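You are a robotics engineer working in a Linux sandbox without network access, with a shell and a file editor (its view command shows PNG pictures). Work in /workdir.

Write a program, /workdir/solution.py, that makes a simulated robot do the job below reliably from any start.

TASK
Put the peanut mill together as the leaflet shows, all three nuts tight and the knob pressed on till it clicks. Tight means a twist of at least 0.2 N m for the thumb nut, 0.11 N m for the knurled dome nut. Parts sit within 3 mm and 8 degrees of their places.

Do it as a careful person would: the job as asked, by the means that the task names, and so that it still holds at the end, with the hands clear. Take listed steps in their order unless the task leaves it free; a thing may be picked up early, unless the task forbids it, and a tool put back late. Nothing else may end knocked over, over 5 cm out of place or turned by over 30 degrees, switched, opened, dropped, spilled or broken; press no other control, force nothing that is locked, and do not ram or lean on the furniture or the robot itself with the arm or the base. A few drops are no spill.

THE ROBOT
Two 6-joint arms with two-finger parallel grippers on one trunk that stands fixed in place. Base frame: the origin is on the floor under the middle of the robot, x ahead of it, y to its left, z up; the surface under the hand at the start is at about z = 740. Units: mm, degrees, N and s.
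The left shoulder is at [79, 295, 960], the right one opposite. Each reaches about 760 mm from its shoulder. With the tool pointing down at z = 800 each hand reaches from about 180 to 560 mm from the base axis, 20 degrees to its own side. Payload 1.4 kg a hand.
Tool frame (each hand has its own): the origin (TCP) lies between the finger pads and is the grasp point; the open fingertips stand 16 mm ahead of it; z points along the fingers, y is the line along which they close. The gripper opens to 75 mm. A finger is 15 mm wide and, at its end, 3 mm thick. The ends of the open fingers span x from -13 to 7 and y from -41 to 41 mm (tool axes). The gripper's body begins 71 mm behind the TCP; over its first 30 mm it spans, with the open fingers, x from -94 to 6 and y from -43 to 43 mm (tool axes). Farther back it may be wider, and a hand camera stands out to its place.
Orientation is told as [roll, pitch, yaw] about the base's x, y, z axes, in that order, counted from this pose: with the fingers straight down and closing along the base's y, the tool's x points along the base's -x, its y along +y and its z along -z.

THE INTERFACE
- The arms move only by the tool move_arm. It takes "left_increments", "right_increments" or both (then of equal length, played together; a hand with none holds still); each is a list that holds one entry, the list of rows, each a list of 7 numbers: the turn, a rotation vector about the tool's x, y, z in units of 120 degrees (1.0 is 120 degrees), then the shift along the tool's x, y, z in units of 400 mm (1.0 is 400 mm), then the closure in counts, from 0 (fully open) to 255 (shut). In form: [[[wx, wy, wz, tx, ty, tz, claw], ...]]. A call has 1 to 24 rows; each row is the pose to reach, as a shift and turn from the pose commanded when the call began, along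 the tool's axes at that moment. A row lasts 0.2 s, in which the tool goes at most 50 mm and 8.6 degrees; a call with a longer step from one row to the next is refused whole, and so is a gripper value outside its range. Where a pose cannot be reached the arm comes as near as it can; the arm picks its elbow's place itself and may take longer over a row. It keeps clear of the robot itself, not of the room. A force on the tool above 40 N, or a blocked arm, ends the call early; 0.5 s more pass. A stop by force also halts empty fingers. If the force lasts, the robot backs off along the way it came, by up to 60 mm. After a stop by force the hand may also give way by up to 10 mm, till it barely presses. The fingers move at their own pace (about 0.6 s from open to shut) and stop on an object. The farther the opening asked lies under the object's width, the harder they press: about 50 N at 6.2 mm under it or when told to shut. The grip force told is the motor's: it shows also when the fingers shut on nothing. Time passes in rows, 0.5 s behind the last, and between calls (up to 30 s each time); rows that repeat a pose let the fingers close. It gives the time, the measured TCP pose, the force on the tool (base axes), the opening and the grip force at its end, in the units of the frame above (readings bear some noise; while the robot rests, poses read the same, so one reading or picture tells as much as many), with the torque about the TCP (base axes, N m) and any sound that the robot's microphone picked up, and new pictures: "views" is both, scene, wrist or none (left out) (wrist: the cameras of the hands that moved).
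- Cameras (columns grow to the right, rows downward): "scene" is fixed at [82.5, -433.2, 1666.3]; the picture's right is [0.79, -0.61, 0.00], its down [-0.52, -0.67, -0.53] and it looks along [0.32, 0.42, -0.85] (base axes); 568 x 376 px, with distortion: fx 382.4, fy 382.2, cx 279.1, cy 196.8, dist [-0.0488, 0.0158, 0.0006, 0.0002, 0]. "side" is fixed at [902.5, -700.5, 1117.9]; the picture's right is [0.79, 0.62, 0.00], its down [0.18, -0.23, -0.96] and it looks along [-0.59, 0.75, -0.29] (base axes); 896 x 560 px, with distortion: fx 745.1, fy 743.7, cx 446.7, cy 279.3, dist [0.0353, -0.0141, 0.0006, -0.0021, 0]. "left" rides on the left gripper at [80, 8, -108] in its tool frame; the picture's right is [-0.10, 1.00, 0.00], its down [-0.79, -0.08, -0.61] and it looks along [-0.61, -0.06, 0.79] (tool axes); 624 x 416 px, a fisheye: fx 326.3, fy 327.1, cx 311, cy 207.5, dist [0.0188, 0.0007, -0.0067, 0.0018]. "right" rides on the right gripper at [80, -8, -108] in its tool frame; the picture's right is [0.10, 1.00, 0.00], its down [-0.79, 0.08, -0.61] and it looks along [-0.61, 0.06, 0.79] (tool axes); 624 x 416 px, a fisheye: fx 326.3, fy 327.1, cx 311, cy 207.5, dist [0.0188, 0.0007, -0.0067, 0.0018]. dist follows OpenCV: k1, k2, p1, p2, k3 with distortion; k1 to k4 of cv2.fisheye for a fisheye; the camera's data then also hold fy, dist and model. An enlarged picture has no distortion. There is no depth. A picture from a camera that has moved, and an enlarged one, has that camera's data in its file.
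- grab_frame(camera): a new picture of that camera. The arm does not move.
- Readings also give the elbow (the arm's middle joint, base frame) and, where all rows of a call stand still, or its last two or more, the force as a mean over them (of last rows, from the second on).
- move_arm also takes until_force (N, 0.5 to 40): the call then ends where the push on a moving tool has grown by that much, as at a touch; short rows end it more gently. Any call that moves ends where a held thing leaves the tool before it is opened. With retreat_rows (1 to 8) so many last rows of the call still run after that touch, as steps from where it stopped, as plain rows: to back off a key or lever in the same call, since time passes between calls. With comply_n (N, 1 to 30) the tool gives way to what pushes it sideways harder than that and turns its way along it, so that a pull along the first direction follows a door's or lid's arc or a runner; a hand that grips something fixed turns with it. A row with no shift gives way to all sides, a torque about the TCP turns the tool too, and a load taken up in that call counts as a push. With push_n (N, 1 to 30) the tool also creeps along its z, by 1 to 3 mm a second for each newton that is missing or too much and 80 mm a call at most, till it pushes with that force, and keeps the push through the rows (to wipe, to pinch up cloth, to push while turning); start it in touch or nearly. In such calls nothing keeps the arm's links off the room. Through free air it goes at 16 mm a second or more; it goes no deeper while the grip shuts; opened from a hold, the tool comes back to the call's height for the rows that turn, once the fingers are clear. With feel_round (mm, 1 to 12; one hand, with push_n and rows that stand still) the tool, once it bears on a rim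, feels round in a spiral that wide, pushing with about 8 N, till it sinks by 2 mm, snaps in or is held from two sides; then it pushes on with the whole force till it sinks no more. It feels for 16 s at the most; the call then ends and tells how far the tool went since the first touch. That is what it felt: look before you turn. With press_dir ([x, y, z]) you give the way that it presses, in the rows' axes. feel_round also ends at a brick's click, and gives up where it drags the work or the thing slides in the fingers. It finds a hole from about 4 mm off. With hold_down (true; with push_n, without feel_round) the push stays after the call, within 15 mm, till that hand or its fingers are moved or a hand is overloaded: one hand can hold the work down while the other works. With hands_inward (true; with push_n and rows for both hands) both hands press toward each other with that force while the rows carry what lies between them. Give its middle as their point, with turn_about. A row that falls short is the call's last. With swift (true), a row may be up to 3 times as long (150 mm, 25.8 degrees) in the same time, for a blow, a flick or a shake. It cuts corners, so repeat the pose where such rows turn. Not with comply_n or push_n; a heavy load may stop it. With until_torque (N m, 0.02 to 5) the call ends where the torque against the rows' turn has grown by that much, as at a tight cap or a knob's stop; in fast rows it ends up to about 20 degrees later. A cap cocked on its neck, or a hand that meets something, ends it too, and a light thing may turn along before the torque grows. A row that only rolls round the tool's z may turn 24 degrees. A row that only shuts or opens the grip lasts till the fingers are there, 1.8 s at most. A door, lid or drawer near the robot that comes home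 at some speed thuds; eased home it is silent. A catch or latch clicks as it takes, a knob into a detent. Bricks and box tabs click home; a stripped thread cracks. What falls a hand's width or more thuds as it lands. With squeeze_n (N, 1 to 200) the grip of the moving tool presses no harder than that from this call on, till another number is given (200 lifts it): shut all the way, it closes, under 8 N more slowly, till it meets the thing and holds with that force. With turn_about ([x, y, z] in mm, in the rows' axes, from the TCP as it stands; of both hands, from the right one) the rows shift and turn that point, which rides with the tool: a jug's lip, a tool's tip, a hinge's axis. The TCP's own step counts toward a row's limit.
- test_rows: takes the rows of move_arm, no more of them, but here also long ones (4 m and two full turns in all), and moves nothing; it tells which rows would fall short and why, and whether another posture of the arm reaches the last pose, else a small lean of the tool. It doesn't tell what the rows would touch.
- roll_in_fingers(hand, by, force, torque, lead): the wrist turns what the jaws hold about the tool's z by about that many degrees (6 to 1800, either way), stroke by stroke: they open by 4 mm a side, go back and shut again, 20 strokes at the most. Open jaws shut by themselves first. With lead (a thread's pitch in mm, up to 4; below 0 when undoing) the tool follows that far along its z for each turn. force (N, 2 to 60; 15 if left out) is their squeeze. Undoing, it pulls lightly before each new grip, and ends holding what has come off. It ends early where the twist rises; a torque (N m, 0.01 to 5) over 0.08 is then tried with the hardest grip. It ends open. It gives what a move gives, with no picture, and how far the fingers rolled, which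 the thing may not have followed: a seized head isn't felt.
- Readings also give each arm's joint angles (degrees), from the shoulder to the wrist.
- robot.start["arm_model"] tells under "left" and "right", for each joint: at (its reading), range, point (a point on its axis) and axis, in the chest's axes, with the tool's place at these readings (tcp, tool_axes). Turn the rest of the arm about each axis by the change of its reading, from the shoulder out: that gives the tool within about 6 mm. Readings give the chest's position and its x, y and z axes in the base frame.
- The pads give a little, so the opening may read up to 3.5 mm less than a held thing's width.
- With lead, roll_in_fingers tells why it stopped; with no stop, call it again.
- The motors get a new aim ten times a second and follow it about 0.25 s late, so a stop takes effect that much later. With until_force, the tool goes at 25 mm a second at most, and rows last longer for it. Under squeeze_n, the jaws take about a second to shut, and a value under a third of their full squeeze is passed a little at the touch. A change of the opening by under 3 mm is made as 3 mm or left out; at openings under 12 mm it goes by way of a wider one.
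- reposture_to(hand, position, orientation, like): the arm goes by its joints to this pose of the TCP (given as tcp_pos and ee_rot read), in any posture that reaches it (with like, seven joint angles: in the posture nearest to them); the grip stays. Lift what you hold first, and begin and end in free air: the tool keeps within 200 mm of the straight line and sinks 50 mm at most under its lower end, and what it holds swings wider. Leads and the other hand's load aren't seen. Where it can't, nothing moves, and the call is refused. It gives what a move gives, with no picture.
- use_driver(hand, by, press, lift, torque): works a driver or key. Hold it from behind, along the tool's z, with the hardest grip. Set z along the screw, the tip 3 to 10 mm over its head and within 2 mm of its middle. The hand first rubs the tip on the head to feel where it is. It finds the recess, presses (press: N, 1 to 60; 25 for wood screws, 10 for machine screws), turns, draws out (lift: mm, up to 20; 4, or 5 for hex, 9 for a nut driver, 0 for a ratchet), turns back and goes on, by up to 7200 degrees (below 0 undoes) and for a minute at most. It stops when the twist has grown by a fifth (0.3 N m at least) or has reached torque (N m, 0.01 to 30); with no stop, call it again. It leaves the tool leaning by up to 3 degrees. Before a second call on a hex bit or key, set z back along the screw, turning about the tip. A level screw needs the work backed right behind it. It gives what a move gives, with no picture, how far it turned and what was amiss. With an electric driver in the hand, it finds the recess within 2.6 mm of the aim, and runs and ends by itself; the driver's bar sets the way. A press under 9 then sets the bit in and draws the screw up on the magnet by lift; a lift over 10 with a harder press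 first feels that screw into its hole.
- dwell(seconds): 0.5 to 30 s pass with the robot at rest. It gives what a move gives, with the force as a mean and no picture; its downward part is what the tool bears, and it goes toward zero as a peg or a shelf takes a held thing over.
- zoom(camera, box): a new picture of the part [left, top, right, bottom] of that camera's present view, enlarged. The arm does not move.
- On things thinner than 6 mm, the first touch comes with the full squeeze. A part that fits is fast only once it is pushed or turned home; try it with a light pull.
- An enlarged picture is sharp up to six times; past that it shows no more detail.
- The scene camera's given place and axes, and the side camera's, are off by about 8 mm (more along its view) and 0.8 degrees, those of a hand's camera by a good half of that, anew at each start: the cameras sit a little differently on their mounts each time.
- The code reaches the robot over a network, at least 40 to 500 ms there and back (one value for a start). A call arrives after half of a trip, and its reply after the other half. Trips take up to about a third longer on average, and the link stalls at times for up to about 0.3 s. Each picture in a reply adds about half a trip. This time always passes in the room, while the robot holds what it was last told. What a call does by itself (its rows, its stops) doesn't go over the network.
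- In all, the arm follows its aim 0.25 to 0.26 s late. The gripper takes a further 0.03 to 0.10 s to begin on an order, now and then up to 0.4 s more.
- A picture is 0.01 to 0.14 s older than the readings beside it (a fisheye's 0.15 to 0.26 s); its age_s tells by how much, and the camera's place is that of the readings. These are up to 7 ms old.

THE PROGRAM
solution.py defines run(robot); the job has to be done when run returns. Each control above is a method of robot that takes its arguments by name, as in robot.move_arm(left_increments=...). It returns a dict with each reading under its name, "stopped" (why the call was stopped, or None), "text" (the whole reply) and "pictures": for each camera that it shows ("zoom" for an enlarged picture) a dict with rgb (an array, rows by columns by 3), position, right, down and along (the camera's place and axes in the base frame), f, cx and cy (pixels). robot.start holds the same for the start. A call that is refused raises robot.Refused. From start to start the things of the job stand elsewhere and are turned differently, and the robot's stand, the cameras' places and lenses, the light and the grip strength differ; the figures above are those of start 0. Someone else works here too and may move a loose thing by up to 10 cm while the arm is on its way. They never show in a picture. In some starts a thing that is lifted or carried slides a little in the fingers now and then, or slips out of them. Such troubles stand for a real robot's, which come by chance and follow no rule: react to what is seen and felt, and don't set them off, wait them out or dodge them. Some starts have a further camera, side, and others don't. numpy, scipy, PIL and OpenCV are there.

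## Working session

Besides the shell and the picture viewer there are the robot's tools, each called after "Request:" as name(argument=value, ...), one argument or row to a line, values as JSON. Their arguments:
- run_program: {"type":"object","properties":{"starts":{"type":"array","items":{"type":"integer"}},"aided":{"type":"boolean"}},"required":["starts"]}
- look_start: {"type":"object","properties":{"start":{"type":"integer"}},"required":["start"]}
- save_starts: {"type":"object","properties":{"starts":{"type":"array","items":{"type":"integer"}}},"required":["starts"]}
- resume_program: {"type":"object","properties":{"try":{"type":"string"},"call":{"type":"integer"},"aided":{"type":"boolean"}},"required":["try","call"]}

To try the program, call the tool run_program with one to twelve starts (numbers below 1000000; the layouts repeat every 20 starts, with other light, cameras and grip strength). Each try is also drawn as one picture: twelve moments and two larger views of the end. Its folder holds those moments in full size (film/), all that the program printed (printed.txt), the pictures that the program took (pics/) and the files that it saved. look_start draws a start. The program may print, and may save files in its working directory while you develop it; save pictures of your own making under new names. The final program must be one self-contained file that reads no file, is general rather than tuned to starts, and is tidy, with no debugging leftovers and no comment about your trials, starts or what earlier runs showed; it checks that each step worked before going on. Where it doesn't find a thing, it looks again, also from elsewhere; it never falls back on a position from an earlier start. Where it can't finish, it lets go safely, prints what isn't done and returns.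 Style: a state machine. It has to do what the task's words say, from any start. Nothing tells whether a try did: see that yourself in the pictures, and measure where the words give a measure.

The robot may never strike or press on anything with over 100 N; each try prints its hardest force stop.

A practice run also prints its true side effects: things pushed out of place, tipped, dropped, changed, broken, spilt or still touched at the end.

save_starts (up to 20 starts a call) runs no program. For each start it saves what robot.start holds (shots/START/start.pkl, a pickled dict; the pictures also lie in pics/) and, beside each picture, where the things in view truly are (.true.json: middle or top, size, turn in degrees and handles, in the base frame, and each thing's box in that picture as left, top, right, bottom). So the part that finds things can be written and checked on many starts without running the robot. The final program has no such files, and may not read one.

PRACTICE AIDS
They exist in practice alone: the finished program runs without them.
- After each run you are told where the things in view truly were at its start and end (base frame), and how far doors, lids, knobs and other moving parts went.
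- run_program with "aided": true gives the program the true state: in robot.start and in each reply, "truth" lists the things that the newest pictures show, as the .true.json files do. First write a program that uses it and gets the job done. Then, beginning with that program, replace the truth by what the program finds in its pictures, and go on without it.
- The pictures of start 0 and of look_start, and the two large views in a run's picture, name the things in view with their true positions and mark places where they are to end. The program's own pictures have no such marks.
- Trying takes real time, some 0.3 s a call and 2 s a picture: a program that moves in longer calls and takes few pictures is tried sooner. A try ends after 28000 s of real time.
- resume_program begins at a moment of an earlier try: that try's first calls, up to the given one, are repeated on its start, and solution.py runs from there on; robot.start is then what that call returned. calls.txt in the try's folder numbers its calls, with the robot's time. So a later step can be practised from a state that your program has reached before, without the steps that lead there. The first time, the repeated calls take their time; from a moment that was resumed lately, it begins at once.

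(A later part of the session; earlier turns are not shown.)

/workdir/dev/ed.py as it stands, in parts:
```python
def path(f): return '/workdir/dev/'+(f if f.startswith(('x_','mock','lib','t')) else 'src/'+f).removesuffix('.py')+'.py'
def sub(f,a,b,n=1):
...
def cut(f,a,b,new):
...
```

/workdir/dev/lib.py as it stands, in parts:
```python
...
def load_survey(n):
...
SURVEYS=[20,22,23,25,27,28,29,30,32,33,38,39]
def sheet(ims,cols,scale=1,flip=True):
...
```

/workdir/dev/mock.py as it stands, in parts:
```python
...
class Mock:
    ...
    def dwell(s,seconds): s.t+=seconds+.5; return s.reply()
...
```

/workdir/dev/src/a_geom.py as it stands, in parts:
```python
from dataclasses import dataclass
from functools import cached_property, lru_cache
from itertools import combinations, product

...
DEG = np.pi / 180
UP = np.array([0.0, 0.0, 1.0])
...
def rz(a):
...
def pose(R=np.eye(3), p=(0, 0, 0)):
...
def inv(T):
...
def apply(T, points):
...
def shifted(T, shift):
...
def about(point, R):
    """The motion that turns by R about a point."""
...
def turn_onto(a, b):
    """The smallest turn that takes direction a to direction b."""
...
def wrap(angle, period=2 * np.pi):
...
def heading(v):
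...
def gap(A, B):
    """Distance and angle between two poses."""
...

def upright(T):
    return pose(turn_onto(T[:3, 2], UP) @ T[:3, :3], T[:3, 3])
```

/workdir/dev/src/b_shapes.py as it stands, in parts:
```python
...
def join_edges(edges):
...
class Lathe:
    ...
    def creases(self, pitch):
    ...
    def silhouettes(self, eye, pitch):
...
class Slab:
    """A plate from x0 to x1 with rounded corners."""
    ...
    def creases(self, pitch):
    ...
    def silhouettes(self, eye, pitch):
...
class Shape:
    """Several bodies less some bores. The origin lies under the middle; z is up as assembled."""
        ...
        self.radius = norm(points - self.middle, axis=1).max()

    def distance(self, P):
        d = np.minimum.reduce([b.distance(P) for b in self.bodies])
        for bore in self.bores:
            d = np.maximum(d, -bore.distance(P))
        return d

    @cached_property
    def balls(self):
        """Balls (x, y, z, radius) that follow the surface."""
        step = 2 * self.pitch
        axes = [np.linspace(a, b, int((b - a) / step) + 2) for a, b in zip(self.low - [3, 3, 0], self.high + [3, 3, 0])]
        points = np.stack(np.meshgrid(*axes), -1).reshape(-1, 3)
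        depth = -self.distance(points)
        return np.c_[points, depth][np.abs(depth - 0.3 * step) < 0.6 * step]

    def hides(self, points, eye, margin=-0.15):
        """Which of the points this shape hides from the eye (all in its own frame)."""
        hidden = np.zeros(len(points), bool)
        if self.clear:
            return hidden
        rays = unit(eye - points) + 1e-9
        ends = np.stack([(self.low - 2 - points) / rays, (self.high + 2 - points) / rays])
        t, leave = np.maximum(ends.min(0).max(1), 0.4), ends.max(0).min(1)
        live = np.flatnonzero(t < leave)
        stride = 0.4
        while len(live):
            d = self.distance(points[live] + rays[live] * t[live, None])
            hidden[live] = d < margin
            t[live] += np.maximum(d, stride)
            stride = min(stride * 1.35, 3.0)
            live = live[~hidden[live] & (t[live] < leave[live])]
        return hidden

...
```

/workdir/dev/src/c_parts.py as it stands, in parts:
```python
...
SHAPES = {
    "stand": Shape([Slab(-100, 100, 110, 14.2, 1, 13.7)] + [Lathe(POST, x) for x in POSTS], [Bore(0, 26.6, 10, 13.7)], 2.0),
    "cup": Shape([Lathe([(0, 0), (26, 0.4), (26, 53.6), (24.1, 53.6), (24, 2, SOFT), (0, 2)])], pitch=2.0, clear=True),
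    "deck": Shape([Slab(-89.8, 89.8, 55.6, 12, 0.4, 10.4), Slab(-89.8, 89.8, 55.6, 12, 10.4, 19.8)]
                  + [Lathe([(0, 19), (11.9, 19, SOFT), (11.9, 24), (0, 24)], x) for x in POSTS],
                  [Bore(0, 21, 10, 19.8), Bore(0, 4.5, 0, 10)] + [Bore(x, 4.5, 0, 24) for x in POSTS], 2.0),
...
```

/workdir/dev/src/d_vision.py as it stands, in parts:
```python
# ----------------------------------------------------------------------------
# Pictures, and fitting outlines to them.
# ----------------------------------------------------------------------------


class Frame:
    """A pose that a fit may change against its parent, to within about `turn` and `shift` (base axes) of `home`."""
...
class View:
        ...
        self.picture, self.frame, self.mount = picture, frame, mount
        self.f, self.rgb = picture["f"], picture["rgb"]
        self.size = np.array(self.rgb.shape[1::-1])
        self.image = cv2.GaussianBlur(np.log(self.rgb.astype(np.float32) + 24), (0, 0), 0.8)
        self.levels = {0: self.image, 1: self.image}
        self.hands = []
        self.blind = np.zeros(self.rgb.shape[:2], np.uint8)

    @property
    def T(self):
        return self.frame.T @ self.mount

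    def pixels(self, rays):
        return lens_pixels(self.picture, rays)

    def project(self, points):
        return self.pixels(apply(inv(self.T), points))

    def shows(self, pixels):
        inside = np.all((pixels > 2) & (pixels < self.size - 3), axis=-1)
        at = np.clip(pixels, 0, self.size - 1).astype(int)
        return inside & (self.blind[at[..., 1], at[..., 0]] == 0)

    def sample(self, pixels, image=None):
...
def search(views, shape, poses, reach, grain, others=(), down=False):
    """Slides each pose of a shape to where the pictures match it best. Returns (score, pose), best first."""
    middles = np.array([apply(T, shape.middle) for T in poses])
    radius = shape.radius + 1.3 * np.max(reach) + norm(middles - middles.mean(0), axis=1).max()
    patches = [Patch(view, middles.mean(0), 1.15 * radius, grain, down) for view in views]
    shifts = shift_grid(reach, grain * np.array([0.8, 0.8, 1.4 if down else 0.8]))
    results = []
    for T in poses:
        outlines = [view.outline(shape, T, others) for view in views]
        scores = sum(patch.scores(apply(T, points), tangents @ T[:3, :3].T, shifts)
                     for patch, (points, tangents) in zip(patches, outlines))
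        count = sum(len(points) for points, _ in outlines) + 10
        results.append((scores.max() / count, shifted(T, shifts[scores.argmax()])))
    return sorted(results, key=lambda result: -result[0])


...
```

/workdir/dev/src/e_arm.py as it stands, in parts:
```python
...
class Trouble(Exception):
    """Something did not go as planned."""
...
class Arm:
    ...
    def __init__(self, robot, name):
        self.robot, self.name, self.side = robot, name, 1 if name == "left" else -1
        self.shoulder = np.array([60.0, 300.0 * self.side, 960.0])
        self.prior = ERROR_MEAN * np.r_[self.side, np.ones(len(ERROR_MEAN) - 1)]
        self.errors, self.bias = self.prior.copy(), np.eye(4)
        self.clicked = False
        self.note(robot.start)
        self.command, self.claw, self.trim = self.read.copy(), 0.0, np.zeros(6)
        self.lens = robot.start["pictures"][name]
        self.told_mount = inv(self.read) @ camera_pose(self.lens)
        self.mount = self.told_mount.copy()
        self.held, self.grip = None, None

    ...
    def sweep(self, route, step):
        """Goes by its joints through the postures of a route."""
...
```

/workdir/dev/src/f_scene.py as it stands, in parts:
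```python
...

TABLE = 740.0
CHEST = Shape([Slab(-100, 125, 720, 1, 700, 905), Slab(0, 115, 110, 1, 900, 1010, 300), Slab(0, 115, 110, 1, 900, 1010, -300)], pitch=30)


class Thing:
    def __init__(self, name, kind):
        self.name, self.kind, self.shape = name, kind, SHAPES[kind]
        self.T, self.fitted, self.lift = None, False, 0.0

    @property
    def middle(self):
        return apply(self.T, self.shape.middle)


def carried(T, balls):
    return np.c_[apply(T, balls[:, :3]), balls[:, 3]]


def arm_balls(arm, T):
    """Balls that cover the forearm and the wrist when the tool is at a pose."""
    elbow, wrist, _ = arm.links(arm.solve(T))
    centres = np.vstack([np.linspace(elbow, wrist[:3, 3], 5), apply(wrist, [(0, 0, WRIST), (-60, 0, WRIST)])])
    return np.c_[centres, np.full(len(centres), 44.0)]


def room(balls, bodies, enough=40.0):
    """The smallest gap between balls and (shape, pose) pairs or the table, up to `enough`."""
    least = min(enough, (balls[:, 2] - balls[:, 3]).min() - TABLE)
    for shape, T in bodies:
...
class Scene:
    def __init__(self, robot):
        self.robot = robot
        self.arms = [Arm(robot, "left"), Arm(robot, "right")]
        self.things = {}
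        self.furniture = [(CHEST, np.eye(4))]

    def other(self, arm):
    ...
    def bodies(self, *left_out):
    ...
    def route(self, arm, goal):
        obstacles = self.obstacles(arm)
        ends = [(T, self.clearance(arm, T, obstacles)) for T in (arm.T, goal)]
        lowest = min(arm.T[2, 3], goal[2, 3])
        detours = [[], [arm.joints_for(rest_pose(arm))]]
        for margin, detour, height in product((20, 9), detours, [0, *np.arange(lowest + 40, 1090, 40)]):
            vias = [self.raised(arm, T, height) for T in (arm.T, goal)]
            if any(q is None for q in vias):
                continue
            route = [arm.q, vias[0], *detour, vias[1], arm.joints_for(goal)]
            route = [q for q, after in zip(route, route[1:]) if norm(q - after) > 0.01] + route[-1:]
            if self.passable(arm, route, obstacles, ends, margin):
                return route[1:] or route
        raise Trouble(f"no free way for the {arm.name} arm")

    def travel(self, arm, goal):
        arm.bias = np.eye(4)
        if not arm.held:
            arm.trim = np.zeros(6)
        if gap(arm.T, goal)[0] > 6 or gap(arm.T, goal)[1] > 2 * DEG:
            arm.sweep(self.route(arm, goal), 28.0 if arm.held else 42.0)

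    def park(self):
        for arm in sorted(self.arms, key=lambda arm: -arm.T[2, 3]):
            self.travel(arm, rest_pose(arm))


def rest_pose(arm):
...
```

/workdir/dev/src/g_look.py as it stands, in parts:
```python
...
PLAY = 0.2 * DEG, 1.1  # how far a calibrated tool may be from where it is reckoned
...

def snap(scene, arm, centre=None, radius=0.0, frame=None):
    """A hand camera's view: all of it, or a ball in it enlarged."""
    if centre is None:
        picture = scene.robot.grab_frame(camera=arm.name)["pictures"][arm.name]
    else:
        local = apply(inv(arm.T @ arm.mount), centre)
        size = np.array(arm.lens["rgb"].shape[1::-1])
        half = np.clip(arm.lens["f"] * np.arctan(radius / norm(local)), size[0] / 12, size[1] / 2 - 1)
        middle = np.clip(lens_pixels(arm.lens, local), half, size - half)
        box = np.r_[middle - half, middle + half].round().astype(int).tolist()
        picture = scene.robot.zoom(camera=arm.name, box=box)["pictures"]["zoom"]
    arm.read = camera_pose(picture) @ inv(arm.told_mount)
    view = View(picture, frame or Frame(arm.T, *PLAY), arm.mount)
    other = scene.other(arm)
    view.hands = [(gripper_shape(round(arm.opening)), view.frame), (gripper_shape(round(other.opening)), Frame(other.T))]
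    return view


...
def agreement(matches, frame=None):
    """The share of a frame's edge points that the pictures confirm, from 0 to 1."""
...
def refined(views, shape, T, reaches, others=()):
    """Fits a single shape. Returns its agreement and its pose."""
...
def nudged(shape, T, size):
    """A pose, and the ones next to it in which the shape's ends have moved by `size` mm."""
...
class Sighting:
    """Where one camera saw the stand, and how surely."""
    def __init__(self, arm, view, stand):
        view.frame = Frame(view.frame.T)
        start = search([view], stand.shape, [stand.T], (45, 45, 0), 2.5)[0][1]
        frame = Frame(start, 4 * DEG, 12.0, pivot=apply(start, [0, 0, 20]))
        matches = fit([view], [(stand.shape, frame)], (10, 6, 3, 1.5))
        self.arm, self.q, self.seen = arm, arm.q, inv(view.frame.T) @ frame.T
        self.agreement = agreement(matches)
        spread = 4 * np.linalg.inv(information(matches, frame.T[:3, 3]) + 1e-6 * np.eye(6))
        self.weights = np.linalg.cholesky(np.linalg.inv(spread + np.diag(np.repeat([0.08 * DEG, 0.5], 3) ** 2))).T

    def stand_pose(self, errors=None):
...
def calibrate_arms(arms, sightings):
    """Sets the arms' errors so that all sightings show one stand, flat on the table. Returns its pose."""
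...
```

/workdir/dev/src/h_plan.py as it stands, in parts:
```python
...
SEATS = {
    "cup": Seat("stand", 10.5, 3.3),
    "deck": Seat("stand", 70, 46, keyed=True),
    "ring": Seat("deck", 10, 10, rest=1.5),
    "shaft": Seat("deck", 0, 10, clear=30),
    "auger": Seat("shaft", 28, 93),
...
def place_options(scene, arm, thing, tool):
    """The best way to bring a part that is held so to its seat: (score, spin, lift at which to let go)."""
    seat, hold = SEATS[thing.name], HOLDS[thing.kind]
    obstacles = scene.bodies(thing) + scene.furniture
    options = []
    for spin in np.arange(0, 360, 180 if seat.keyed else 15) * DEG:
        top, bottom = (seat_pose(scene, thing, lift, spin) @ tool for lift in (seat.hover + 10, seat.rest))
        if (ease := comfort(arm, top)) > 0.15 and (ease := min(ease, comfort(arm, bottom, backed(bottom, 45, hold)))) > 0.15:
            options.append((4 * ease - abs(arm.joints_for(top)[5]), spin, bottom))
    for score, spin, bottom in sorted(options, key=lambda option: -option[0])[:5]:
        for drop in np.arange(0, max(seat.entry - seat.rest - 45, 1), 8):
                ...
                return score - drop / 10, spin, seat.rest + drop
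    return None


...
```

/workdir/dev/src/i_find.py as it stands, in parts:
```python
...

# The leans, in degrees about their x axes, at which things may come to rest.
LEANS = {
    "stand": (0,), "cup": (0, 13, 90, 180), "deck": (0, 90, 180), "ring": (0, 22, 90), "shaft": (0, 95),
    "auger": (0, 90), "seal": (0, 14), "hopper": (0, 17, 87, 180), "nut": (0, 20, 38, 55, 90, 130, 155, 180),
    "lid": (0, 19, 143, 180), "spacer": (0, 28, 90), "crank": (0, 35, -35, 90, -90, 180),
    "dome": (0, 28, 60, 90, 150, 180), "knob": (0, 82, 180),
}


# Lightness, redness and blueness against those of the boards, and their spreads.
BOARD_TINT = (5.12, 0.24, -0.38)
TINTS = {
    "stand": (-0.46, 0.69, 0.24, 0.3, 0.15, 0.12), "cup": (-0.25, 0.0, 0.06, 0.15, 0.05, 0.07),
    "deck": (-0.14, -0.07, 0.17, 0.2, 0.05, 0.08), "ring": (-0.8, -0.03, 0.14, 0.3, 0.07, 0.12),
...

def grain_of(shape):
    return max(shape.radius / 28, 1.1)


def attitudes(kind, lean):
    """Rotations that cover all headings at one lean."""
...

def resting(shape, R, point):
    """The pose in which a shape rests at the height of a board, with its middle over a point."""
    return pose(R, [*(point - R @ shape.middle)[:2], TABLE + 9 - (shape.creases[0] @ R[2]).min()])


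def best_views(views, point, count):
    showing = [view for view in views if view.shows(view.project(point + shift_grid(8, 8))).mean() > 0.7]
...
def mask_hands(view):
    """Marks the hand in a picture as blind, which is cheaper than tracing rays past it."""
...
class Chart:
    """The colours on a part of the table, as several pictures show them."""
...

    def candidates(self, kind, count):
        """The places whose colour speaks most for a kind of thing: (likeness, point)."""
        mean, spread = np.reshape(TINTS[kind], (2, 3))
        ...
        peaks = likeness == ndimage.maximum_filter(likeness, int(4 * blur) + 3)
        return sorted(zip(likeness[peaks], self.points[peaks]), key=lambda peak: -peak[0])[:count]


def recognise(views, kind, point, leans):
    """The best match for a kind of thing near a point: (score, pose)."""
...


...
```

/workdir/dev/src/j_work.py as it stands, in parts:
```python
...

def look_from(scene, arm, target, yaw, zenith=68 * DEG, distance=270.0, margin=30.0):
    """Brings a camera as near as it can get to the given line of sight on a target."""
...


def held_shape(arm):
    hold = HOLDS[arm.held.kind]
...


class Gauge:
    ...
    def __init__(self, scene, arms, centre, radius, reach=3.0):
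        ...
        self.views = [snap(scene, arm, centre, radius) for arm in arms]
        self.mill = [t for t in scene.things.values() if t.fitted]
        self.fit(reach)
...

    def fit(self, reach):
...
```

```bash
cd /workdir/dev && cat lib.py mock.py t18.py x_data.py build.py ed.py show.py lay.py
```

```text
import glob,sys,pickle,time,os
sys.path.insert(0,'/workdir/dev')
for _f in sorted(glob.glob('/workdir/dev/src/*.py')): exec(compile(open(_f).read(),_f,'exec'))
from mont import mont
import kin
np.set_printoptions(precision=2,suppress=True,linewidth=190)
NAMES={'mill stand':'stand','catch cup':'cup','mill deck':'deck','burr ring':'ring','burr shaft':'shaft','feed auger':'auger','seal ring':'seal','mill hopper':'hopper','hopper lid':'lid','crank spacer':'spacer','mill crank':'crank','thumb nut':'nut','knurled dome nut':'dome','crank knob':'knob','burr board':'left board','crank board':'right board'}
def true_things(truth):
    out=[]
    for t in truth:
        n=NAMES.get(t['name'])
        if n in SHAPES and t['tilt']==0:
            R=rz(t['yaw']*DEG); c=np.array(t['centre'])-R@SHAPES[n].middle; c[2]=t['foot_top_z'][0]
            out.append((n,pose(R,c)))
    return out
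def draw(view,items,scale=1,others=()):
    im=cv2.resize(view.rgb,None,fx=scale,fy=scale,interpolation=cv2.INTER_CUBIC) if scale!=1 else view.rgb.copy()
    for shape,T in items:
        P,_=view.outline(shape,T,others)
        for u in (view.project(apply(T,P))+0.5)*scale-0.5: cv2.circle(im,(int(u[0]*16),int(u[1]*16)),14,(0,255,255),-1,cv2.LINE_AA,4)
    return im
def true_views(run):
    L=pickle.load(open(f'/workdir/runs/{run}/log.pkl','rb')); C=pickle.load(open(f'/workdir/runs/{run}/cams2.pkl','rb'))[1]; out=[]
    for l in L:
        if l['kind']=='pic' and l['cam'] in('left','right'):
            c=min(C,key=lambda c:norm(c['C'][:3,3]-l['position']))
            if norm(c['C'][:3,3]-l['position'])<3: v=View(l,Frame(c['Ct'])); v.tag=l['tag']; v.h=l['cam']; out.append(v)
    return out,list({(t['name'],tuple(t['centre'])):t for l in L for t in (l.get('truth') or [])}.values())
def load_survey(n):
    D=pickle.load(open(f'/workdir/runs/018_start{n}/survey.pkl','rb'))
    def un(d):
        v=View(d['pic'],Frame(d['T']),d['mount']); v.hands=[(gripper_shape(75),v.frame),(gripper_shape(75),Frame(d['other']))]; return v
    for k in list(D):
        if k in('left','right'): D[k]=[un(d) for d in D[k]]
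        elif k[0]=='first': D[k]=un(D[k])
    return D
SURVEYS=[20,22,23,25,27,28,29,30,32,33,38,39]
def sheet(ims,cols,scale=1,flip=True):
    ims=[cv2.resize(np.ascontiguousarray(i[::-1,::-1] if flip else i),None,fx=scale,fy=scale,interpolation=cv2.INTER_AREA) for i in ims]
    H,W=max(i.shape[0] for i in ims),max(i.shape[1] for i in ims); ims=[cv2.copyMakeBorder(i,0,H-i.shape[0],0,W-i.shape[1],0) for i in ims]; ims+=[0*ims[0]]*(-len(ims)%cols)
    cv2.imwrite('/workdir/m.png',np.vstack([np.hstack(ims[i:i+cols]) for i in range(0,len(ims),cols)])[...,::-1])
"""crude stand-in robot: catches Python errors and planning failures before a real try. usage: mock.py START..."""
import sys,os,glob,json,pickle,runpy,time,traceback
import numpy as np,cv2
from scipy.spatial.transform import Rotation
sys.path.insert(0,'/workdir/dev'); import kin
COL=dict(stand=(170,45,35),hopper=(170,45,35),cup=(150,130,105),deck=(175,160,140),ring=(60,55,55),shaft=(120,105,95),auger=(215,195,160),seal=(40,65,125),nut=(170,120,20),lid=(225,210,180),spacer=(50,130,55),crank=(45,40,40),dome=(200,190,180),knob=(150,90,35),board=(205,160,100))
class Mock:
    class Refused(Exception): pass
    def __init__(s,G,n):
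        s.G=G; S=pickle.load(open(f'/workdir/shots/{n}/start.pkl','rb')); s.t=0; s.T={h:kin.read_pose(S,h) for h in kin.SIDE}; s.cmd=dict(s.T); s.op={h:75. for h in s.T}; s.held={}
        s.lens={h:S['pictures'][h] for h in s.T}; s.M={h:kin.inv(s.T[h])@G['camera_pose'](s.lens[h]) for h in s.T}
        seen={(t['name'],tuple(t['centre'])):t for f in glob.glob(f'/workdir/shots/{n}/pics/*.true.json') for t in json.load(open(f))['things']}
        s.things=[dict(t=t,kind=G['NAMES'][t['name']],T=G['true_pose'](t)) for t in seen.values()]
        f=f'/workdir/dev/poses/{n%20}.pkl'
        if os.path.exists(f): s.things=pickle.load(open(f,'rb'))
        for t in s.things: t['shape']=G['SHAPES'][t['kind']]
        s.start={**S,'truth':s.truth()}; s.pics=0
    def truth(s):
        A=s.G['apply']
        return [dict(t['t'],centre=A(t['T'],t['shape'].middle).round(1).tolist(),yaw=round(np.degrees(s.G['heading'](t['T'][:,0])),1),foot_top_z=[round(t['T'][2,3],1),0],T=t['T']) for t in s.things]
    def reply(s,**k):
        r=dict(stopped=None,time_s=round(s.t,1),text='',pictures={}); r.update(k)
        for h,T in s.T.items(): r.update({h+'_tcp_pos':T[:3,3].round(2).tolist(),h+'_ee_rot':Rotation.from_matrix(T[:3,:3]@kin.DOWN).as_euler('xyz',degrees=True).round(2).tolist(),h+'_opening':s.op[h],h+'_contact_force':(0.6*(T-s.cmd[h])[:3,3]).tolist(),h+'_moment':[0,0,0],h+'_grasp_force':30*(h in s.held)})
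        return r
    def dwell(s,seconds): s.t+=seconds+.5; return s.reply()
    def move_arm(s,**k):
        G=s.G; n=0
        for h in s.T:
            if h+'_increments' not in k: continue
            rows=k[h+'_increments'][0]; P=s.cmd[h]; n=len(rows); assert 1<=n<=24
            for r in rows:
                T=s.cmd[h]@kin.pose(kin.rot(np.radians(120)*np.array(r[:3])),400*np.array(r[3:6])); d,a=G['gap'](P,T); P=T; f=3 if k.get('swift') else 1
                if d>50*f or np.degrees(a)>8.6*f or not 0<=r[6]<=255: raise s.Refused(f'step {d} {np.degrees(a)} {r[6]}')
                q=kin.ik(h,T)
                if q is None or any(q<kin.Q_LO) or any(q>kin.Q_HI): print('MOCK unreachable',h,T[:3,3])
            z0=s.T[h][2,3]; s.cmd[h]=T; T=T.copy(); op=75*(1-rows[-1][6]/255)
            if h in s.held and (op<s.op[h]-.5 if s.held[h][0]['kind']=='deck' else op>s.op[h]+.5): del s.held[h]; s.op[h]=op
            for t in s.things:
                if t['kind']=='deck' and h not in s.held and s.op[h]<34<op and np.linalg.norm((T-t['T'])[:3,3])<35: s.held[h]=(t,kin.inv(T)@t['T']); s.op[h]=34
            if h in s.held:
                t,g=s.held[h]; oth=[(o['shape'],o['T']) for o in s.things if o is not t]
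                if 'MOCK_FLOOR' in G:
                    T[2,3]+=max(0,G['MOCK_FLOOR'](s,t,T@g))
                t['T']=T@g
            else:
                if op<s.op[h]:
                    ys=np.arange(-s.op[h]/2,s.op[h]/2,.25); Pn=np.array([[(x,y,z) for y in ys] for x,z in((4,12.5),(1,10.5),(0,8),(-2,3))])
                    for t in s.things:
                        ins=(t['shape'].distance(G['apply'](kin.inv(t['T'])@T,Pn))<0).any(0)
                        if ins.any() and np.ptp(ys[ins])>op and 'board' not in t['kind']:
                            op=op if t['kind']=='seal' else np.ptp(ys[ins]); g=kin.inv(T)@t['T']; g[1,3]-=(ys[ins][0]+ys[ins][-1])/2; s.held[h]=(t,g); break
                s.op[h]=op
            s.T[h]=T
        s.t+=0.8+0.2*n; return s.reply()
    def render(s,h,p):
        G=s.G; C=s.T[h]@s.M[h]; p=dict(p,position=C[:3,3],right=C[:3,0],down=C[:3,1],along=C[:3,2]); im=np.full(p['rgb'].shape,(160,110,60),np.uint8); B=kin.inv(C); polys=[]
        for t in s.things+[dict(shape=G['gripper_shape'](s.op[h]),T=s.T[h],kind='g')]:
            for b in t['shape'].bodies[:6]:
                E=b.creases(2)+(b.silhouettes(G['apply'](kin.inv(t['T']),C[:3,3]),1) if t['kind']!='g' else []); P=G['apply'](B@t['T'],G['join_edges'](E)[0])
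                if P[:,2].min()>5: polys.append((P[:,2].mean()+(999 if 'board' in t['kind'] else 150 if t['kind']=='stand' else 0),G['lens_pixels'](p,P),COL.get(t['kind'].split()[-1],(30,28,26))))
        for _,u,c in sorted(polys,key=lambda a:-a[0]): cv2.fillConvexPoly(im,cv2.convexHull((np.clip(u,-9999,9999)*16).astype(np.int32)),c,cv2.LINE_AA,4)
        p['rgb']=im; s.t+=0.6; s.pics+=1; return p
    def grab_frame(s,camera): return dict(pictures={camera:s.render(camera,s.lens[camera])},text='',truth=s.truth())
    def zoom(s,camera,box):
        L=s.lens[camera]; assert box[0]>=0 and box[1]>=0 and box[2]<=624 and box[3]<=416,box
        u=(np.array(box,float).reshape(2,2)-[L['cx'],L['cy']])/L['f']; r=np.linalg.norm(u,axis=1,keepdims=True); u=u*np.tan(r)/r; f=624/np.ptp(u,axis=0).max(); c=312-f*u.mean(0)
        return dict(pictures={'zoom':s.render(camera,dict(f=f,cx=c[0],cy=c[1],rgb=np.zeros((624,624,3))))},text='',truth=s.truth())
if __name__=='__main__':
  for n in map(int,sys.argv[1:]):
    d=f'/tmp/mock/start{n}'; os.makedirs(d,exist_ok=True); os.chdir(d); G={'MOCK':True,'__name__':'solution'}; exec(compile(open('/workdir/solution.py').read(),'solution.py','exec'),G); m=Mock(G,n); t0=time.time()
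    try: G['run'](m)
    except Exception: print(''.join(traceback.format_exc().splitlines(True)[-7:]))
    print('mock',n,'sim',round(m.t),'pics',m.pics,'cpu',round(time.time()-t0))
from lib import *
cv2.setNumThreads(1)
US=dict(nut=(0,20,38,55),auger=(0,90),crank=(0,90,-90),ring=(0,22),lid=(0,19),dome=(0,28,180))
for n in map(int,sys.argv[1:]):
    D=load_survey(n); G=pickle.load(open(f'/tmp/gt{n}.pkl','rb')); out=[]; t0=time.time()
    for h,side,kinds in(('left',1,'seal nut deck shaft ring cup auger'),('right',-1,'hopper spacer knob nut lid crank dome')):
        V=[mask_hands(v) for v in D[h]]; b=Thing(h+' board',h+' board'); s=find_board(V,b,side); found=[(SHAPES['stand'],G['stand'])]
        C=Chart(V,[b],b.T[:3,3],(200,230))
        for k in kinds.split():
            Tt=G[h+' nut' if k=='nut' else k]; sh=SHAPES[k]; c=apply(Tt,sh.middle)
            L=[(l,p) for l,p in C.candidates(k,30) if min(s.distance(apply(inv(T),p)) for s,T in found)>4 and len(best_views(V,p,4))>1][:5]; L=[x for x in L if x[0]>0.5*L[0][0]]
            Rr=[(l,*recognise(best_views(V,p,3),k,p,US.get(k,(0,)))) for l,p in L]; good=[r for r in Rr if norm(apply(r[2],sh.middle)-c)<10]; bad=[r for r in Rr if norm(apply(r[2],sh.middle)-c)>=10]
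            f=lambda X:'%.2f*%.2f'%max(X,key=lambda r:r[1]*r[0]**.5)[:2] if X else '-'
            out.append(f'{k[:3]} {f(good)}/{f(bad)}'); found.append((sh,Tt))
    print(n,round(time.time()-t0),'|'.join(out).replace('0.','').replace('/-',''))
def pack(v): return dict(pic={k:x for k,x in v.picture.items()},T=v.frame.T,mount=v.mount,other=v.hands[1][1].T)
_run=run
def run(robot):
  if START<20 and not(MOCK and START==5): return _run(robot)
  try:
    R=Tap(robot); sc=Scene(R); D={}; sc.furniture.append(UNKNOWN)
    for a in sc.arms: sc.travel(a,rest_pose(a))
    for a in sc.arms:
        look_from(sc,a,np.array([520,-50,740.]),-a.side*32*DEG,45*DEG,400)
        if not MOCK: calibrate_camera(sc,a)
        D['first',a.name]=pack(snap(sc,a)); sc.travel(a,rest_pose(a))
    st=sc.things['stand']=Thing('stand','stand'); st.T=true_pose(R.truth['stand']); S=[]
    for a in sc.arms: sight_stand(sc,a,S); sc.travel(a,rest_pose(a))
    for a in sc.arms: D[a.name]=[pack(v) for v in survey(sc,a)]; sc.travel(a,rest_pose(a))
    D['truth']=R.truth; D['stand']=st.T; D['cal']=[(a.errors,a.mount) for a in sc.arms]; pickle.dump(D,open('survey.pkl','wb'))
    print(len(S),round(min(s.agreement for s in S),2),st.T[:2,3]-R.truth['stand']['centre'][:2])
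  except Exception: print(''.join(traceback.format_exc().splitlines(True)[-3:]))
import glob,sys
parts=[open(f).read().strip('\n') for f in sorted(glob.glob('/workdir/dev/src/*.py'))]+[open('/workdir/dev/'+f).read() for f in sys.argv[1:]]
open('/workdir/solution.py','w').write('\n\n\n'.join(parts)+'\n')
compile(open('/workdir/solution.py').read(),'solution.py','exec')
def path(f): return '/workdir/dev/'+(f if f.startswith(('x_','mock','lib','t')) else 'src/'+f).removesuffix('.py')+'.py'
def sub(f,a,b,n=1):
    s=open(path(f)).read(); assert a in s,(f,a); open(path(f),'w').write(s.replace(a,b) if n==0 else s.replace(a,b,n))
def cut(f,a,b,new):
    s=open(path(f)).read(); i=s.index(a); j=s.index(b,i) if b else len(s); open(path(f),'w').write(s[:i]+new+s[j:])
import sys,cv2; sys.path.insert(0,'/workdir/dev')
from mont import mont
cols,w,h=map(int,sys.argv[1:4]); F=sys.argv[4:]
mont([cv2.imread(f)[...,::-1] for f in F],cols,(w,h),labels=[f.replace('runs/','')[-34:] for f in F])
import json,glob,numpy as np
NAMES={'mill stand':'stand','catch cup':'cup','mill deck':'deck','burr ring':'ring','burr shaft':'shaft','feed auger':'auger','seal ring':'seal','mill hopper':'hopper','hopper lid':'lid','crank spacer':'spacer','mill crank':'crank','thumb nut':'nut','knurled dome nut':'dome','crank knob':'knob','burr board':'board_l','crank board':'board_r'}
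def lay(n):
    seen={(t['name'],tuple(t['centre'])):t for f in glob.glob(f'/workdir/shots/{n}/pics/*.true.json') for t in json.load(open(f))['things']}
    D={}
    for t in seen.values():
        k=NAMES.get(t['name'],t['name'])
        if k=='nut': k='nut_l' if t['centre'][1]>max(u['centre'][1] for u in seen.values() if u['name']=='mill stand') else 'nut_r'
        D[k]=t
    return D
if __name__=='__main__':
  for n in range(20):
    D=lay(n); s=D['stand']; c=np.array(s['centre'][:2]); d=lambda k,sg:int(np.hypot(D[k]['centre'][0]-60,D[k]['centre'][1]-300*sg)) if k in D else -1
    print(n,'stand',c,int((s['yaw']+90)%180-90),'L',d('stand',1),'R',d('stand',-1),'| shaft',D['shaft']['centre'][:2] if 'shaft' in D else '','| far L',{k:d(k,1) for k in('cup','deck')},'R',{k:d(k,-1) for k in('hopper','dome','knob')})
```

```bash
cd /workdir/dev && cat > /tmp/v.py <<'E'
from lib import *
D=load_survey(33)
sheet([v.rgb for v in D['left']]+[v.rgb for v in D['right']][:4]+[D['first','left'].rgb,D['first','right'].rgb],3,0.9)
for k,t in D['truth'].items(): print(k,t['centre'],t['yaw'],t['tilt'],t['foot_top_z'])
E
PYTHONPATH=. python3 /tmp/v.py; ls /tmp/gt*.pkl; ls /workdir/runs | tail -5; ls /workdir/shots
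```

```text
/tmp/gt20.pkl
/tmp/gt22.pkl
/tmp/gt23.pkl
/tmp/gt25.pkl
/tmp/gt27.pkl
/tmp/gt28.pkl
/tmp/gt29.pkl
/tmp/gt30.pkl
/tmp/gt32.pkl
/tmp/gt33.pkl
/tmp/gt38.pkl
/tmp/gt39.pkl
018_start38
018_start39
019_start1
020_start1
021_start6
0
1
10
11
12
13
14
15
16
17
18
19
2
3
4
5
6
7
8
9Traceback (most recent call last):
  File "/tmp/v.py", line 1, in <module>
    from lib import *
  File "/workdir/dev/lib.py", line 3, in <module>
    for _f in sorted(glob.glob('/workdir/dev/src/*.py')): exec(compile(open(_f).read(),_f,'exec'))
                                                          ~~~~^^^^^^^^^^^^^^^^^^^^^^^^^^^^^^^^^^^^
  File "/workdir/dev/src/a_geom.py", line 5, in <module>
    import cv2
ModuleNotFoundError: No module named 'cv2'
```

View /workdir/m.png

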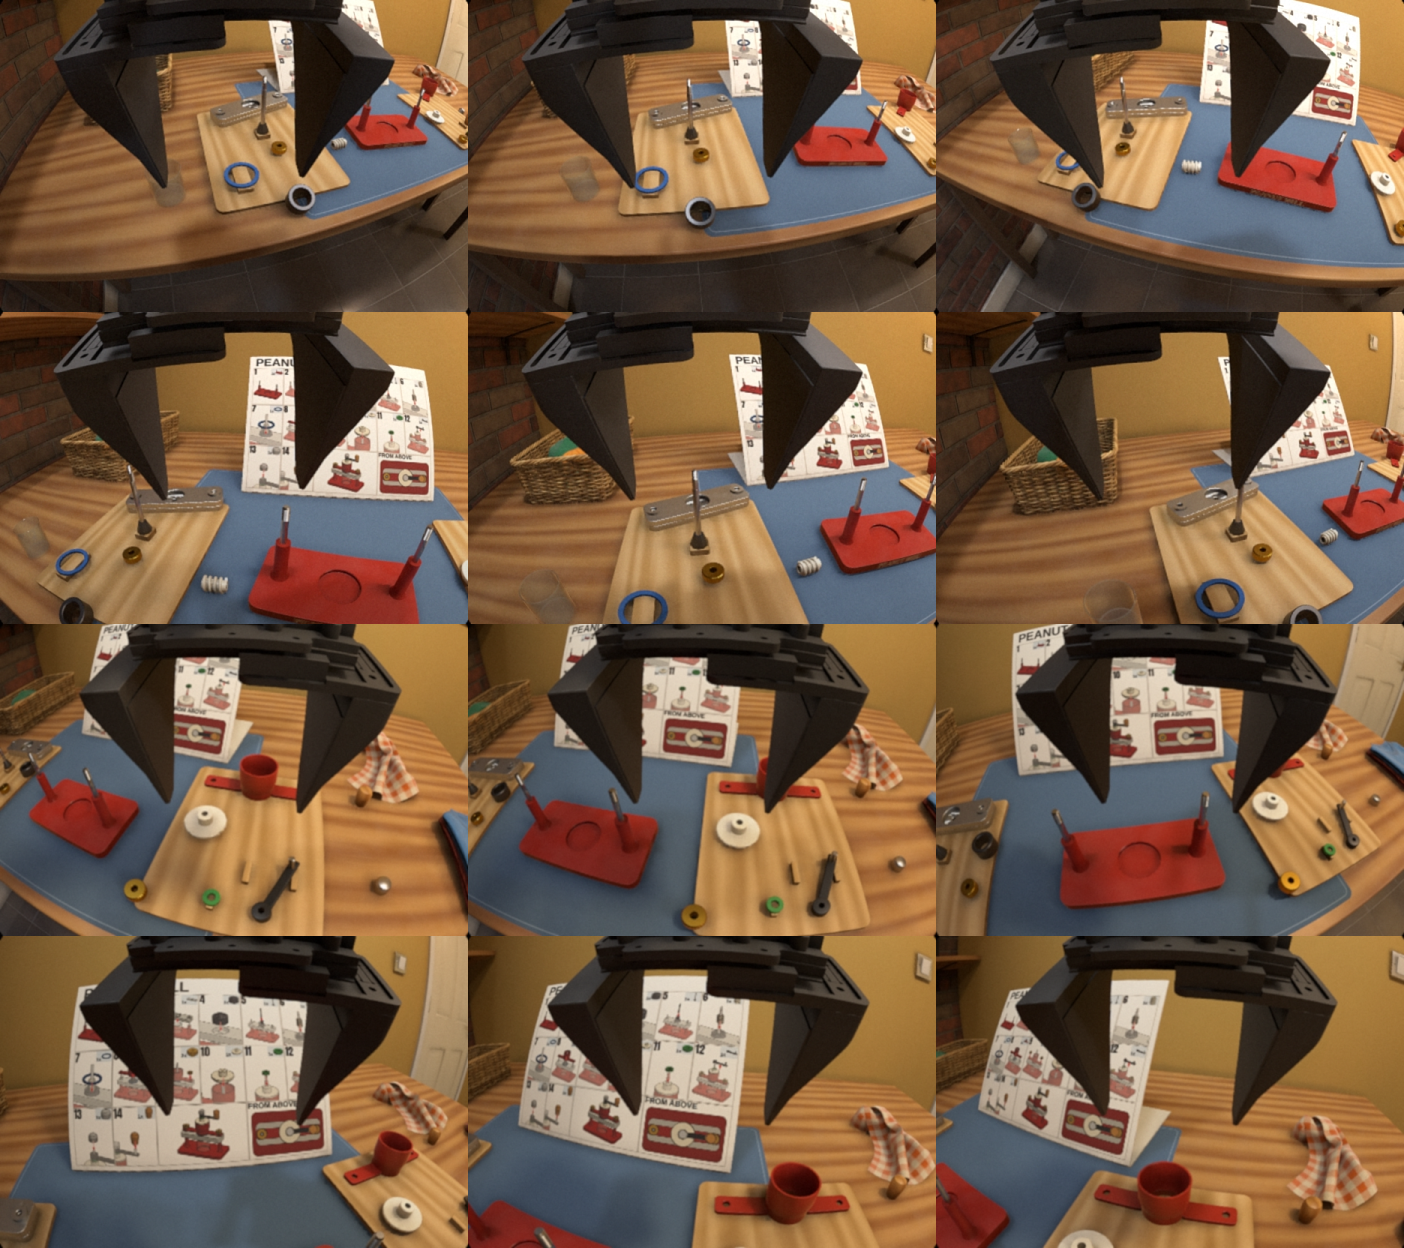

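```bash
cd /workdir/dev && cp -r src /tmp/src_0735 && cat > /tmp/e1.py <<'E'
import sys; sys.path.insert(0,'/workdir/dev')
from ed import *
s=open(path('i_find')).read()
leans=s[s.index('# The leans, in degrees'):s.index('def grain_of')].replace('}\n\n\n# Lightness','}\n# Lightness')
mid=s[s.index('def grain_of'):s.index('def recognise')]
new='''# ----------------------------------------------------------------------------
# Finding things.
# ----------------------------------------------------------------------------

'''+leans+mid+'''def recognise(views, kind, point, leans, count=1):
    """The best matches for a kind of thing near a point, each at another lean: (score, pose)."""
    shape, grain, rough, fine = SHAPES[kind], grain_of(SHAPES[kind]), [], []
    for lean in leans:
        poses = [resting(shape, R, point) for R in attitudes(kind, lean * DEG)]
        reach = max(15, 0.45 * np.ptp(apply(poses[0], shape.creases[0])[:, :2], axis=0).max())
        rough += search(views, shape, poses, (reach, reach, 12), grain, down=True)[:1]
    for score, T in best_first(rough)[:count]:
        for size in (3 * grain, 1.5 * grain):
            score, T = search(views, shape, nudged(shape, T, size), size, grain)[0]
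        fine.append((score, T))
    return best_first(fine)


def glance(scene, arm, target, turn, zenith, distance, radius=None):
    """Goes to look at a target, `turn` degrees off the line from the shoulder and `zenith` degrees off the vertical."""
    target = np.array(target, float)
    look_from(scene, arm, target, heading(target - arm.shoulder) + turn * DEG, zenith * DEG, distance)
    scene.robot.dwell(seconds=0.5)
    frame = Frame(arm.T)
    return snap(scene, arm, target, radius, frame) if radius else mask_hands(snap(scene, arm, frame=frame))


def stand_near(view, point, reach):
    poses = [pose(R, [point[0], point[1], TABLE]) for R in attitudes("stand", 0)]
    return search([view], SHAPES["stand"], poses, (reach, reach, 0), 4.0, down=True)[0]


def spot_stand(view):
    """The best match for the stand in a picture of the table: (score, pose)."""
    chart = Chart([view], [], WORKPLACE, (260, 300))
    return best_first([stand_near(view, point, 60) for _, point in chart.candidates("stand")[:3]])[0]


def sight_stand(scene, arm, sightings, attempt):
    """Finds the stand, looks at it from all round, and calibrates the arms with each new sighting."""
    if not sightings:
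        score, T = spot_stand(glance(scene, arm, WORKPLACE, *VIEWPOINTS[attempt % len(VIEWPOINTS)], 400))
        if score < 0.15:
            raise Trouble("the stand is not to be seen")
        scene.stand.T = T
    for turn, zenith, distance in (0, 45, 330), (35, 45, 300), (20, 60, 280), (-20, 60, 280), (-35, 45, 300), (0, 32, 300):
        sighting = Sighting(arm, glance(scene, arm, apply(scene.stand.T, 35 * UP), turn, zenith, distance, 135), scene.stand)
        if sighting.agreement > 0.6:
            sightings.append(sighting)
            scene.stand.T = calibrate_arms(scene.arms, sightings)
    if sum(s.arm is arm and gap(s.stand_pose(), scene.stand.T)[0] < 6 for s in sightings) < 5:
        raise Trouble(f"the {arm.name} camera's views of the stand do not agree")


def find_board(views, board, side):
    poses = [pose(rz(yaw * DEG), WORKPLACE + [0, 300 * side, 0]) for yaw in range(-135, -44, 3)]
    frame = Frame(search(views, board.shape, poses, (160, 160, 0), 4.0, down=True)[0][1], np.array([0, 0, 4]) * DEG, [8, 8, 0])
    if agreement(fit(views, [(board.shape, frame)], (6, 3, 2))) < 0.42:
        raise Trouble(f"the {board.name} is not to be seen")
    board.T = frame.T


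def survey(scene, arm, attempt):
    """Charts an arm's half of the table, from other places and farther out at each attempt."""
    board, (turn, zenith) = scene.things[arm.name + " board"], VIEWPOINTS[attempt % len(VIEWPOINTS)]
    views = [glance(scene, arm, WORKPLACE + [-70, y * arm.side, 0], turn, zenith - 12, 340) for y in (170, 300, 430)]
    find_board(views, board, arm.side)
    wide = 1 + 0.5 * min(attempt, 2)
    for x, y in (-1, 1), (1, 1), (1, -1), (-1, -1):
        target = board.T[:3, 3] + [80 * x, 100 * y * arm.side * wide, 0]
        views.append(glance(scene, arm, target, -turn - 20 * y * arm.side, 38 + 5 * x, 320))
    return Chart(views, [board], board.T[:3, 3] + [10, 0, 0], (195 + 50 * (wide - 1), 230 * wide))


def suspects(scene, chart, thing):
    """The places on a chart where a thing may be, the likeliest first."""
    taken = scene.bodies(*scene.boards)
    peaks = [(likeness, point) for likeness, point in chart.candidates(thing.kind)[:40]
             if all(shape.distance(apply(inv(T), point)) > min(thing.shape.radius / 14, 6) for shape, T in taken)
             and best_views(chart.views, point, 1)][:6]
    found = []
    for likeness, point in peaks:
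        if likeness > 0.4 * peaks[0][0]:
            score, T = recognise(best_views(chart.views, point, 3), thing.kind, point, LEANS[thing.kind][:2])[0]
            found.append((score * likeness ** 0.5, apply(T, thing.shape.middle)))
    return [point for _, point in best_first(found)]


def grounded(scene, shape, T):
    """A measured pose, set level if it nearly is, and onto the table or board if it nearly rests there."""
    if abs(T[2, 2]) > np.cos(2.5 * DEG):
        T = about(apply(T, shape.middle), turn_onto(T[:3, 2], UP * T[2, 2] + 1e-6)) @ T
    points = apply(T, shape.rim)
    height = room(np.c_[points, np.zeros(len(points))], [(board.shape, board.T) for board in scene.boards if board.T is not None])
    return shifted(T, -height * UP) if height < 3 else T


def measure(views, kind, point, others):
    """The pose of a thing near a point that fits enlarged pictures best: (agreement, pose)."""
    reckoned, results = [view.frame.T for view in views], []
    for _, T in recognise(views, kind, point, LEANS[kind], 3):
        for view, place in zip(views, reckoned):
            view.frame.__init__(place, *PLAY)
        results.append(refined(views, SHAPES[kind], T, (1.6 * grain_of(SHAPES[kind]), 1.8, 1), others))
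    return best_first(results)[0]


def inspect(scene, arm, thing, point, attempt=0):
    """Measures a thing near a point from two sides. Returns whether it is there."""
    turn, zenith = VIEWPOINTS[attempt % len(VIEWPOINTS)]
    first = 32 * np.sign(wrap(heading(arm.T[:, 1]) - np.pi / 2 - heading(point - arm.shoulder)) + 1e-6)
    views = [glance(scene, arm, point, turn + aside, zenith, 320, 1.2 * thing.shape.radius + 22) for aside in (first, -first)]
    score, T = measure(views, thing.kind, point, scene.bodies(thing, *scene.boards))
    thing.T = grounded(scene, thing.shape, T) if score > 0.65 else None
    return thing.T is not None


def find_things(scene, arm, things, attempt):
    """Looks for things on an arm's half of the table."""
    scene.park()
    chart = survey(scene, arm, attempt)
    for thing in things:
        for point in suspects(scene, chart, thing)[:3]:
            if inspect(scene, arm, thing, point, attempt):
                break


def locate_stand(scene, arm):
    """Checks where the stand is, with all that is on it, and looks round for it if it has moved."""
    stand, mill = scene.stand, scene.mill
    for attempt, (turn, zenith) in enumerate(VIEWPOINTS):
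        view = glance(scene, arm, apply(stand.T, 40 * UP), turn, zenith + 8, 400, 250 if attempt else 150)
        if attempt:
            T = stand_near(view, stand_near(view, stand.middle, 130)[1][:3, 3], 20)[1]
            T = T if T[:, 0] @ stand.T[:, 0] > 0 else T @ pose(rz(np.pi))
        else:
            T = search([view], stand.shape, [stand.T], (15, 15, 0), 2.0, scene.bodies(stand))[0][1]
        view.frame.__init__(view.frame.T, *PLAY)
        base = Frame(T, np.array([0, 0, 4]) * DEG, [8, 8, 0])
        placed = [(thing.shape, Frame(T @ inv(stand.T) @ thing.T, parent=base)) for thing in mill]
        if agreement(fit([view], placed, (6, 3, 1.5), scene.bodies(*mill)), placed[0][1]) > 0.65:
            for thing, (_, frame) in zip(mill, placed):
                thing.T = frame.T
            return
    raise Trouble("the stand is not where it was")
'''
open(path('i_find'),'w').write(new)
sub('i_find','def candidates(self, kind, count):','def candidates(self, kind):')
sub('i_find','return sorted(zip(likeness[peaks], self.points[peaks]), key=lambda peak: -peak[0])[:count]','return best_first(zip(likeness[peaks], self.points[peaks]))')
cut('i_find','# The leans, in degrees','# Lightness','''# The leans, in degrees about their x axes, at which things may come to rest.
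LEANS = {
    "cup": (0, 90, 13, 180), "deck": (0, 180, 90), "ring": (0, 22, 90), "shaft": (0, 95), "auger": (0, 90, 25),
    "seal": (0, 14), "hopper": (0, 17, -17, 87, 180), "nut": (0, 38, 20, 55, 90, 130, 155, 180),
    "lid": (0, 19, 143, 180), "spacer": (0, 28, 90), "crank": (0, 90, -90, 35, -35, 180),
    "dome": (0, 28, 60, 90, 150, 180), "knob": (0, 82, 20, 180),
}
# Directions to look from at one attempt after the other: degrees off the shoulder's line and off the vertical.
VIEWPOINTS = (0, 45), (14, 38), (-14, 52), (22, 55), (-22, 35)
''')
sub('i_find','''def resting(shape, R, point):
    """The pose in which a shape rests at the height of a board, with its middle over a point."""
    return pose(R, [*(point - R @ shape.middle)[:2], TABLE + 9 - (shape.creases[0] @ R[2]).min()])


''','')
sub('a_geom','''def upright(T):''','''def best_first(options):
    """Sorts tuples by their first entry, a score."""
    return sorted(options, key=lambda option: -option[0])


def upright(T):''')
sub('a_geom','from dataclasses import dataclass\n','from collections import Counter\nfrom dataclasses import dataclass\nfrom enum import Enum, auto\n')
sub('a_geom','combinations, product','combinations, islice, product')
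sub('d_vision','return sorted(results, key=lambda result: -result[0])','return best_first(results)')
sub('b_shapes','''    def hides(self, points, eye, margin=-0.15):''','''    @cached_property
    def rim(self):
        """Points on which the shape can rest."""
        eyes = 1e4 * np.array([[1, 0, 0], [0.7, 0.7, 0], [0, 1, 0], [-0.7, 0.7, 0]])
        return join_edges([self.creases] + [e for b, eye in product(self.bodies, eyes) for e in b.silhouettes(eye, 3)])[0]

    def hides(self, points, eye, margin=-0.15):''')
# look_from moves to g_look
s=open(path('j_work')).read(); lf=s[s.index('def look_from'):s.index('def held_shape')]
sub('j_work',lf,''); sub('g_look','def snap(',lf+'def snap(')
sub('g_look','def snap(scene, arm, centre=None, radius=0.0, frame=None):','def snap(scene, arm, centre=None, radius=0.0, play=PLAY):')
sub('g_look','frame or Frame(arm.T, *PLAY)','Frame(arm.T, *play)')
sub('i_find','''    frame = Frame(arm.T)
    return snap(scene, arm, target, radius, frame) if radius else mask_hands(snap(scene, arm, frame=frame))''','''    return snap(scene, arm, target, radius, play=()) if radius else mask_hands(snap(scene, arm, play=()))''')
sub('g_look','        view.frame = Frame(view.frame.T)\n','')
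# scene
cut('f_scene','TABLE = 740.0','def carried','''TABLE = 740.0
WORKPLACE = np.array([520.0, -25.0, TABLE])
CHEST = Shape([Slab(-100, 125, 720, 1, 700, 905)] + [Slab(0, 115, 110, 1, 900, 1010, y) for y in (-300, 300)], pitch=30)
# Spaces that the arms keep out of: high by the wall, behind the boards, and low over the table till it is charted.
OVERHEAD = Shape([Slab(-200, 1200, 400, 1, 1170, 1500, 710)], pitch=60)
BEHIND = Shape([Slab(235, 600, 1600, 1, TABLE, TABLE + 300)], pitch=60)
UNCHARTED = Shape([Slab(200, 900, 1400, 1, TABLE, TABLE + 125)], pitch=60)


class Thing:
    """`T` is None while it is held or missing. `lift` is how far a fitted part is over its seat."""

    def __init__(self, name):
        self.name, self.kind = name, name if name in SHAPES else name.split()[-1]
        self.shape, self.T, self.lift = SHAPES[self.kind], None, 0.0
        self.brought = self.fitted = self.done = name == "stand"

    @property
    def middle(self):
        return apply(self.T, self.shape.middle)


def resting(shape, R, point, height=TABLE + 9):
    """The pose in which a shape rests at a height, with its middle over a point."""
    return pose(R, [*(point - R @ shape.middle)[:2], height - (shape.rim @ R[2]).min()])


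''')
sub('f_scene','''        self.things = {}
        self.furniture = [(CHEST, np.eye(4))]
''','''        self.things = {name: Thing(name) for name in ("stand", "left board", "right board", *SEATS)}
        self.stand, *self.boards = list(self.things.values())[:3]
        self.furniture = [(shape, np.eye(4)) for shape in (CHEST, OVERHEAD, UNCHARTED)]

    def charted(self):
        self.furniture[-1] = BEHIND, pose(p=[self.between_boards[0], 0, 0])
''')
sub('f_scene','''    @property
    def stand(self):
        return self.things["stand"]
''','''    @property
    def between_boards(self):
        return np.mean([board.T[:3, 3] for board in self.boards], axis=0)

    @property
    def mill(self):
        return [thing for thing in self.things.values() if thing.fitted]
''')
sub('f_scene','''        raise Trouble(f"no free way for the {arm.name} arm")
''','''        return None
''')
cut('f_scene','        if gap(arm.T, goal)[0] > 6 or','    def park','''        if gap(arm.T, goal)[0] < 6 and gap(arm.T, goal)[1] < 2 * DEG:
            return
        route, other = self.route(arm, goal), self.other(arm)
        if not route and not other.hold and (aside := self.route(other, rest_pose(other))):
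            other.sweep(aside, 42.0)
            route = self.route(arm, goal)
        if not route:
            raise Trouble(f"no free way for the {arm.name} arm")
        arm.sweep(route, 28.0 if arm.held else 42.0)

''')
sub('e_arm','self.held, self.grip = None, None','self.hold = self.held = self.grip = None')
sub('j_work','self.mill = [t for t in scene.things.values() if t.fitted]','self.mill = scene.mill')
E
python3 /tmp/e1.py && cat > t19.py <<'E'
from lib import *
cv2.setNumThreads(1)
for n in SURVEYS:
    D=load_survey(n); out=[]; t0=time.time()
    for h in('left','right'):
        s,T=spot_stand(mask_hands(D['first',h])); G=D['stand']
        out.append(f"{s:.2f} {(T-G)[:2,3].round()} {wrap(heading(T[:,0])-heading(G[:,0]),np.pi)/DEG:.0f}")
    print(n,round(time.time()-t0),*out)
E
python3 t19.py
```

```text
20 1 0.44 [ 18. -19.] -3 0.49 [22. 17.] 3
22 1 0.57 [16. -2.] 1 0.40 [36. 19.] 1
23 1 0.51 [-17. -16.] -2 0.28 [ 293. -148.] 4
25 1 0.43 [ 17. -22.] -3 0.46 [5. 5.] -3
27 1 0.50 [-30.  -0.] 3 0.40 [-56. -42.] -3
28 1 0.36 [-28.  47.] -4 0.38 [-26. -11.] 2
29 1 0.40 [ 10. -29.] -1 0.42 [-24. -33.] -1
30 1 0.40 [-10.  21.] -5 0.39 [ 2. 26.] 1
32 1 0.46 [11. -0.] -7 0.33 [62. 27.] -1
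33 1 0.45 [ 35. -20.] -3 0.47 [25. 13.] 3
38 1 0.33 [-49.  43.] 5 0.41 [11.  2.] -1
39 1 0.53 [ 5. -3.] -0 0.43 [-10.  20.] -0
```

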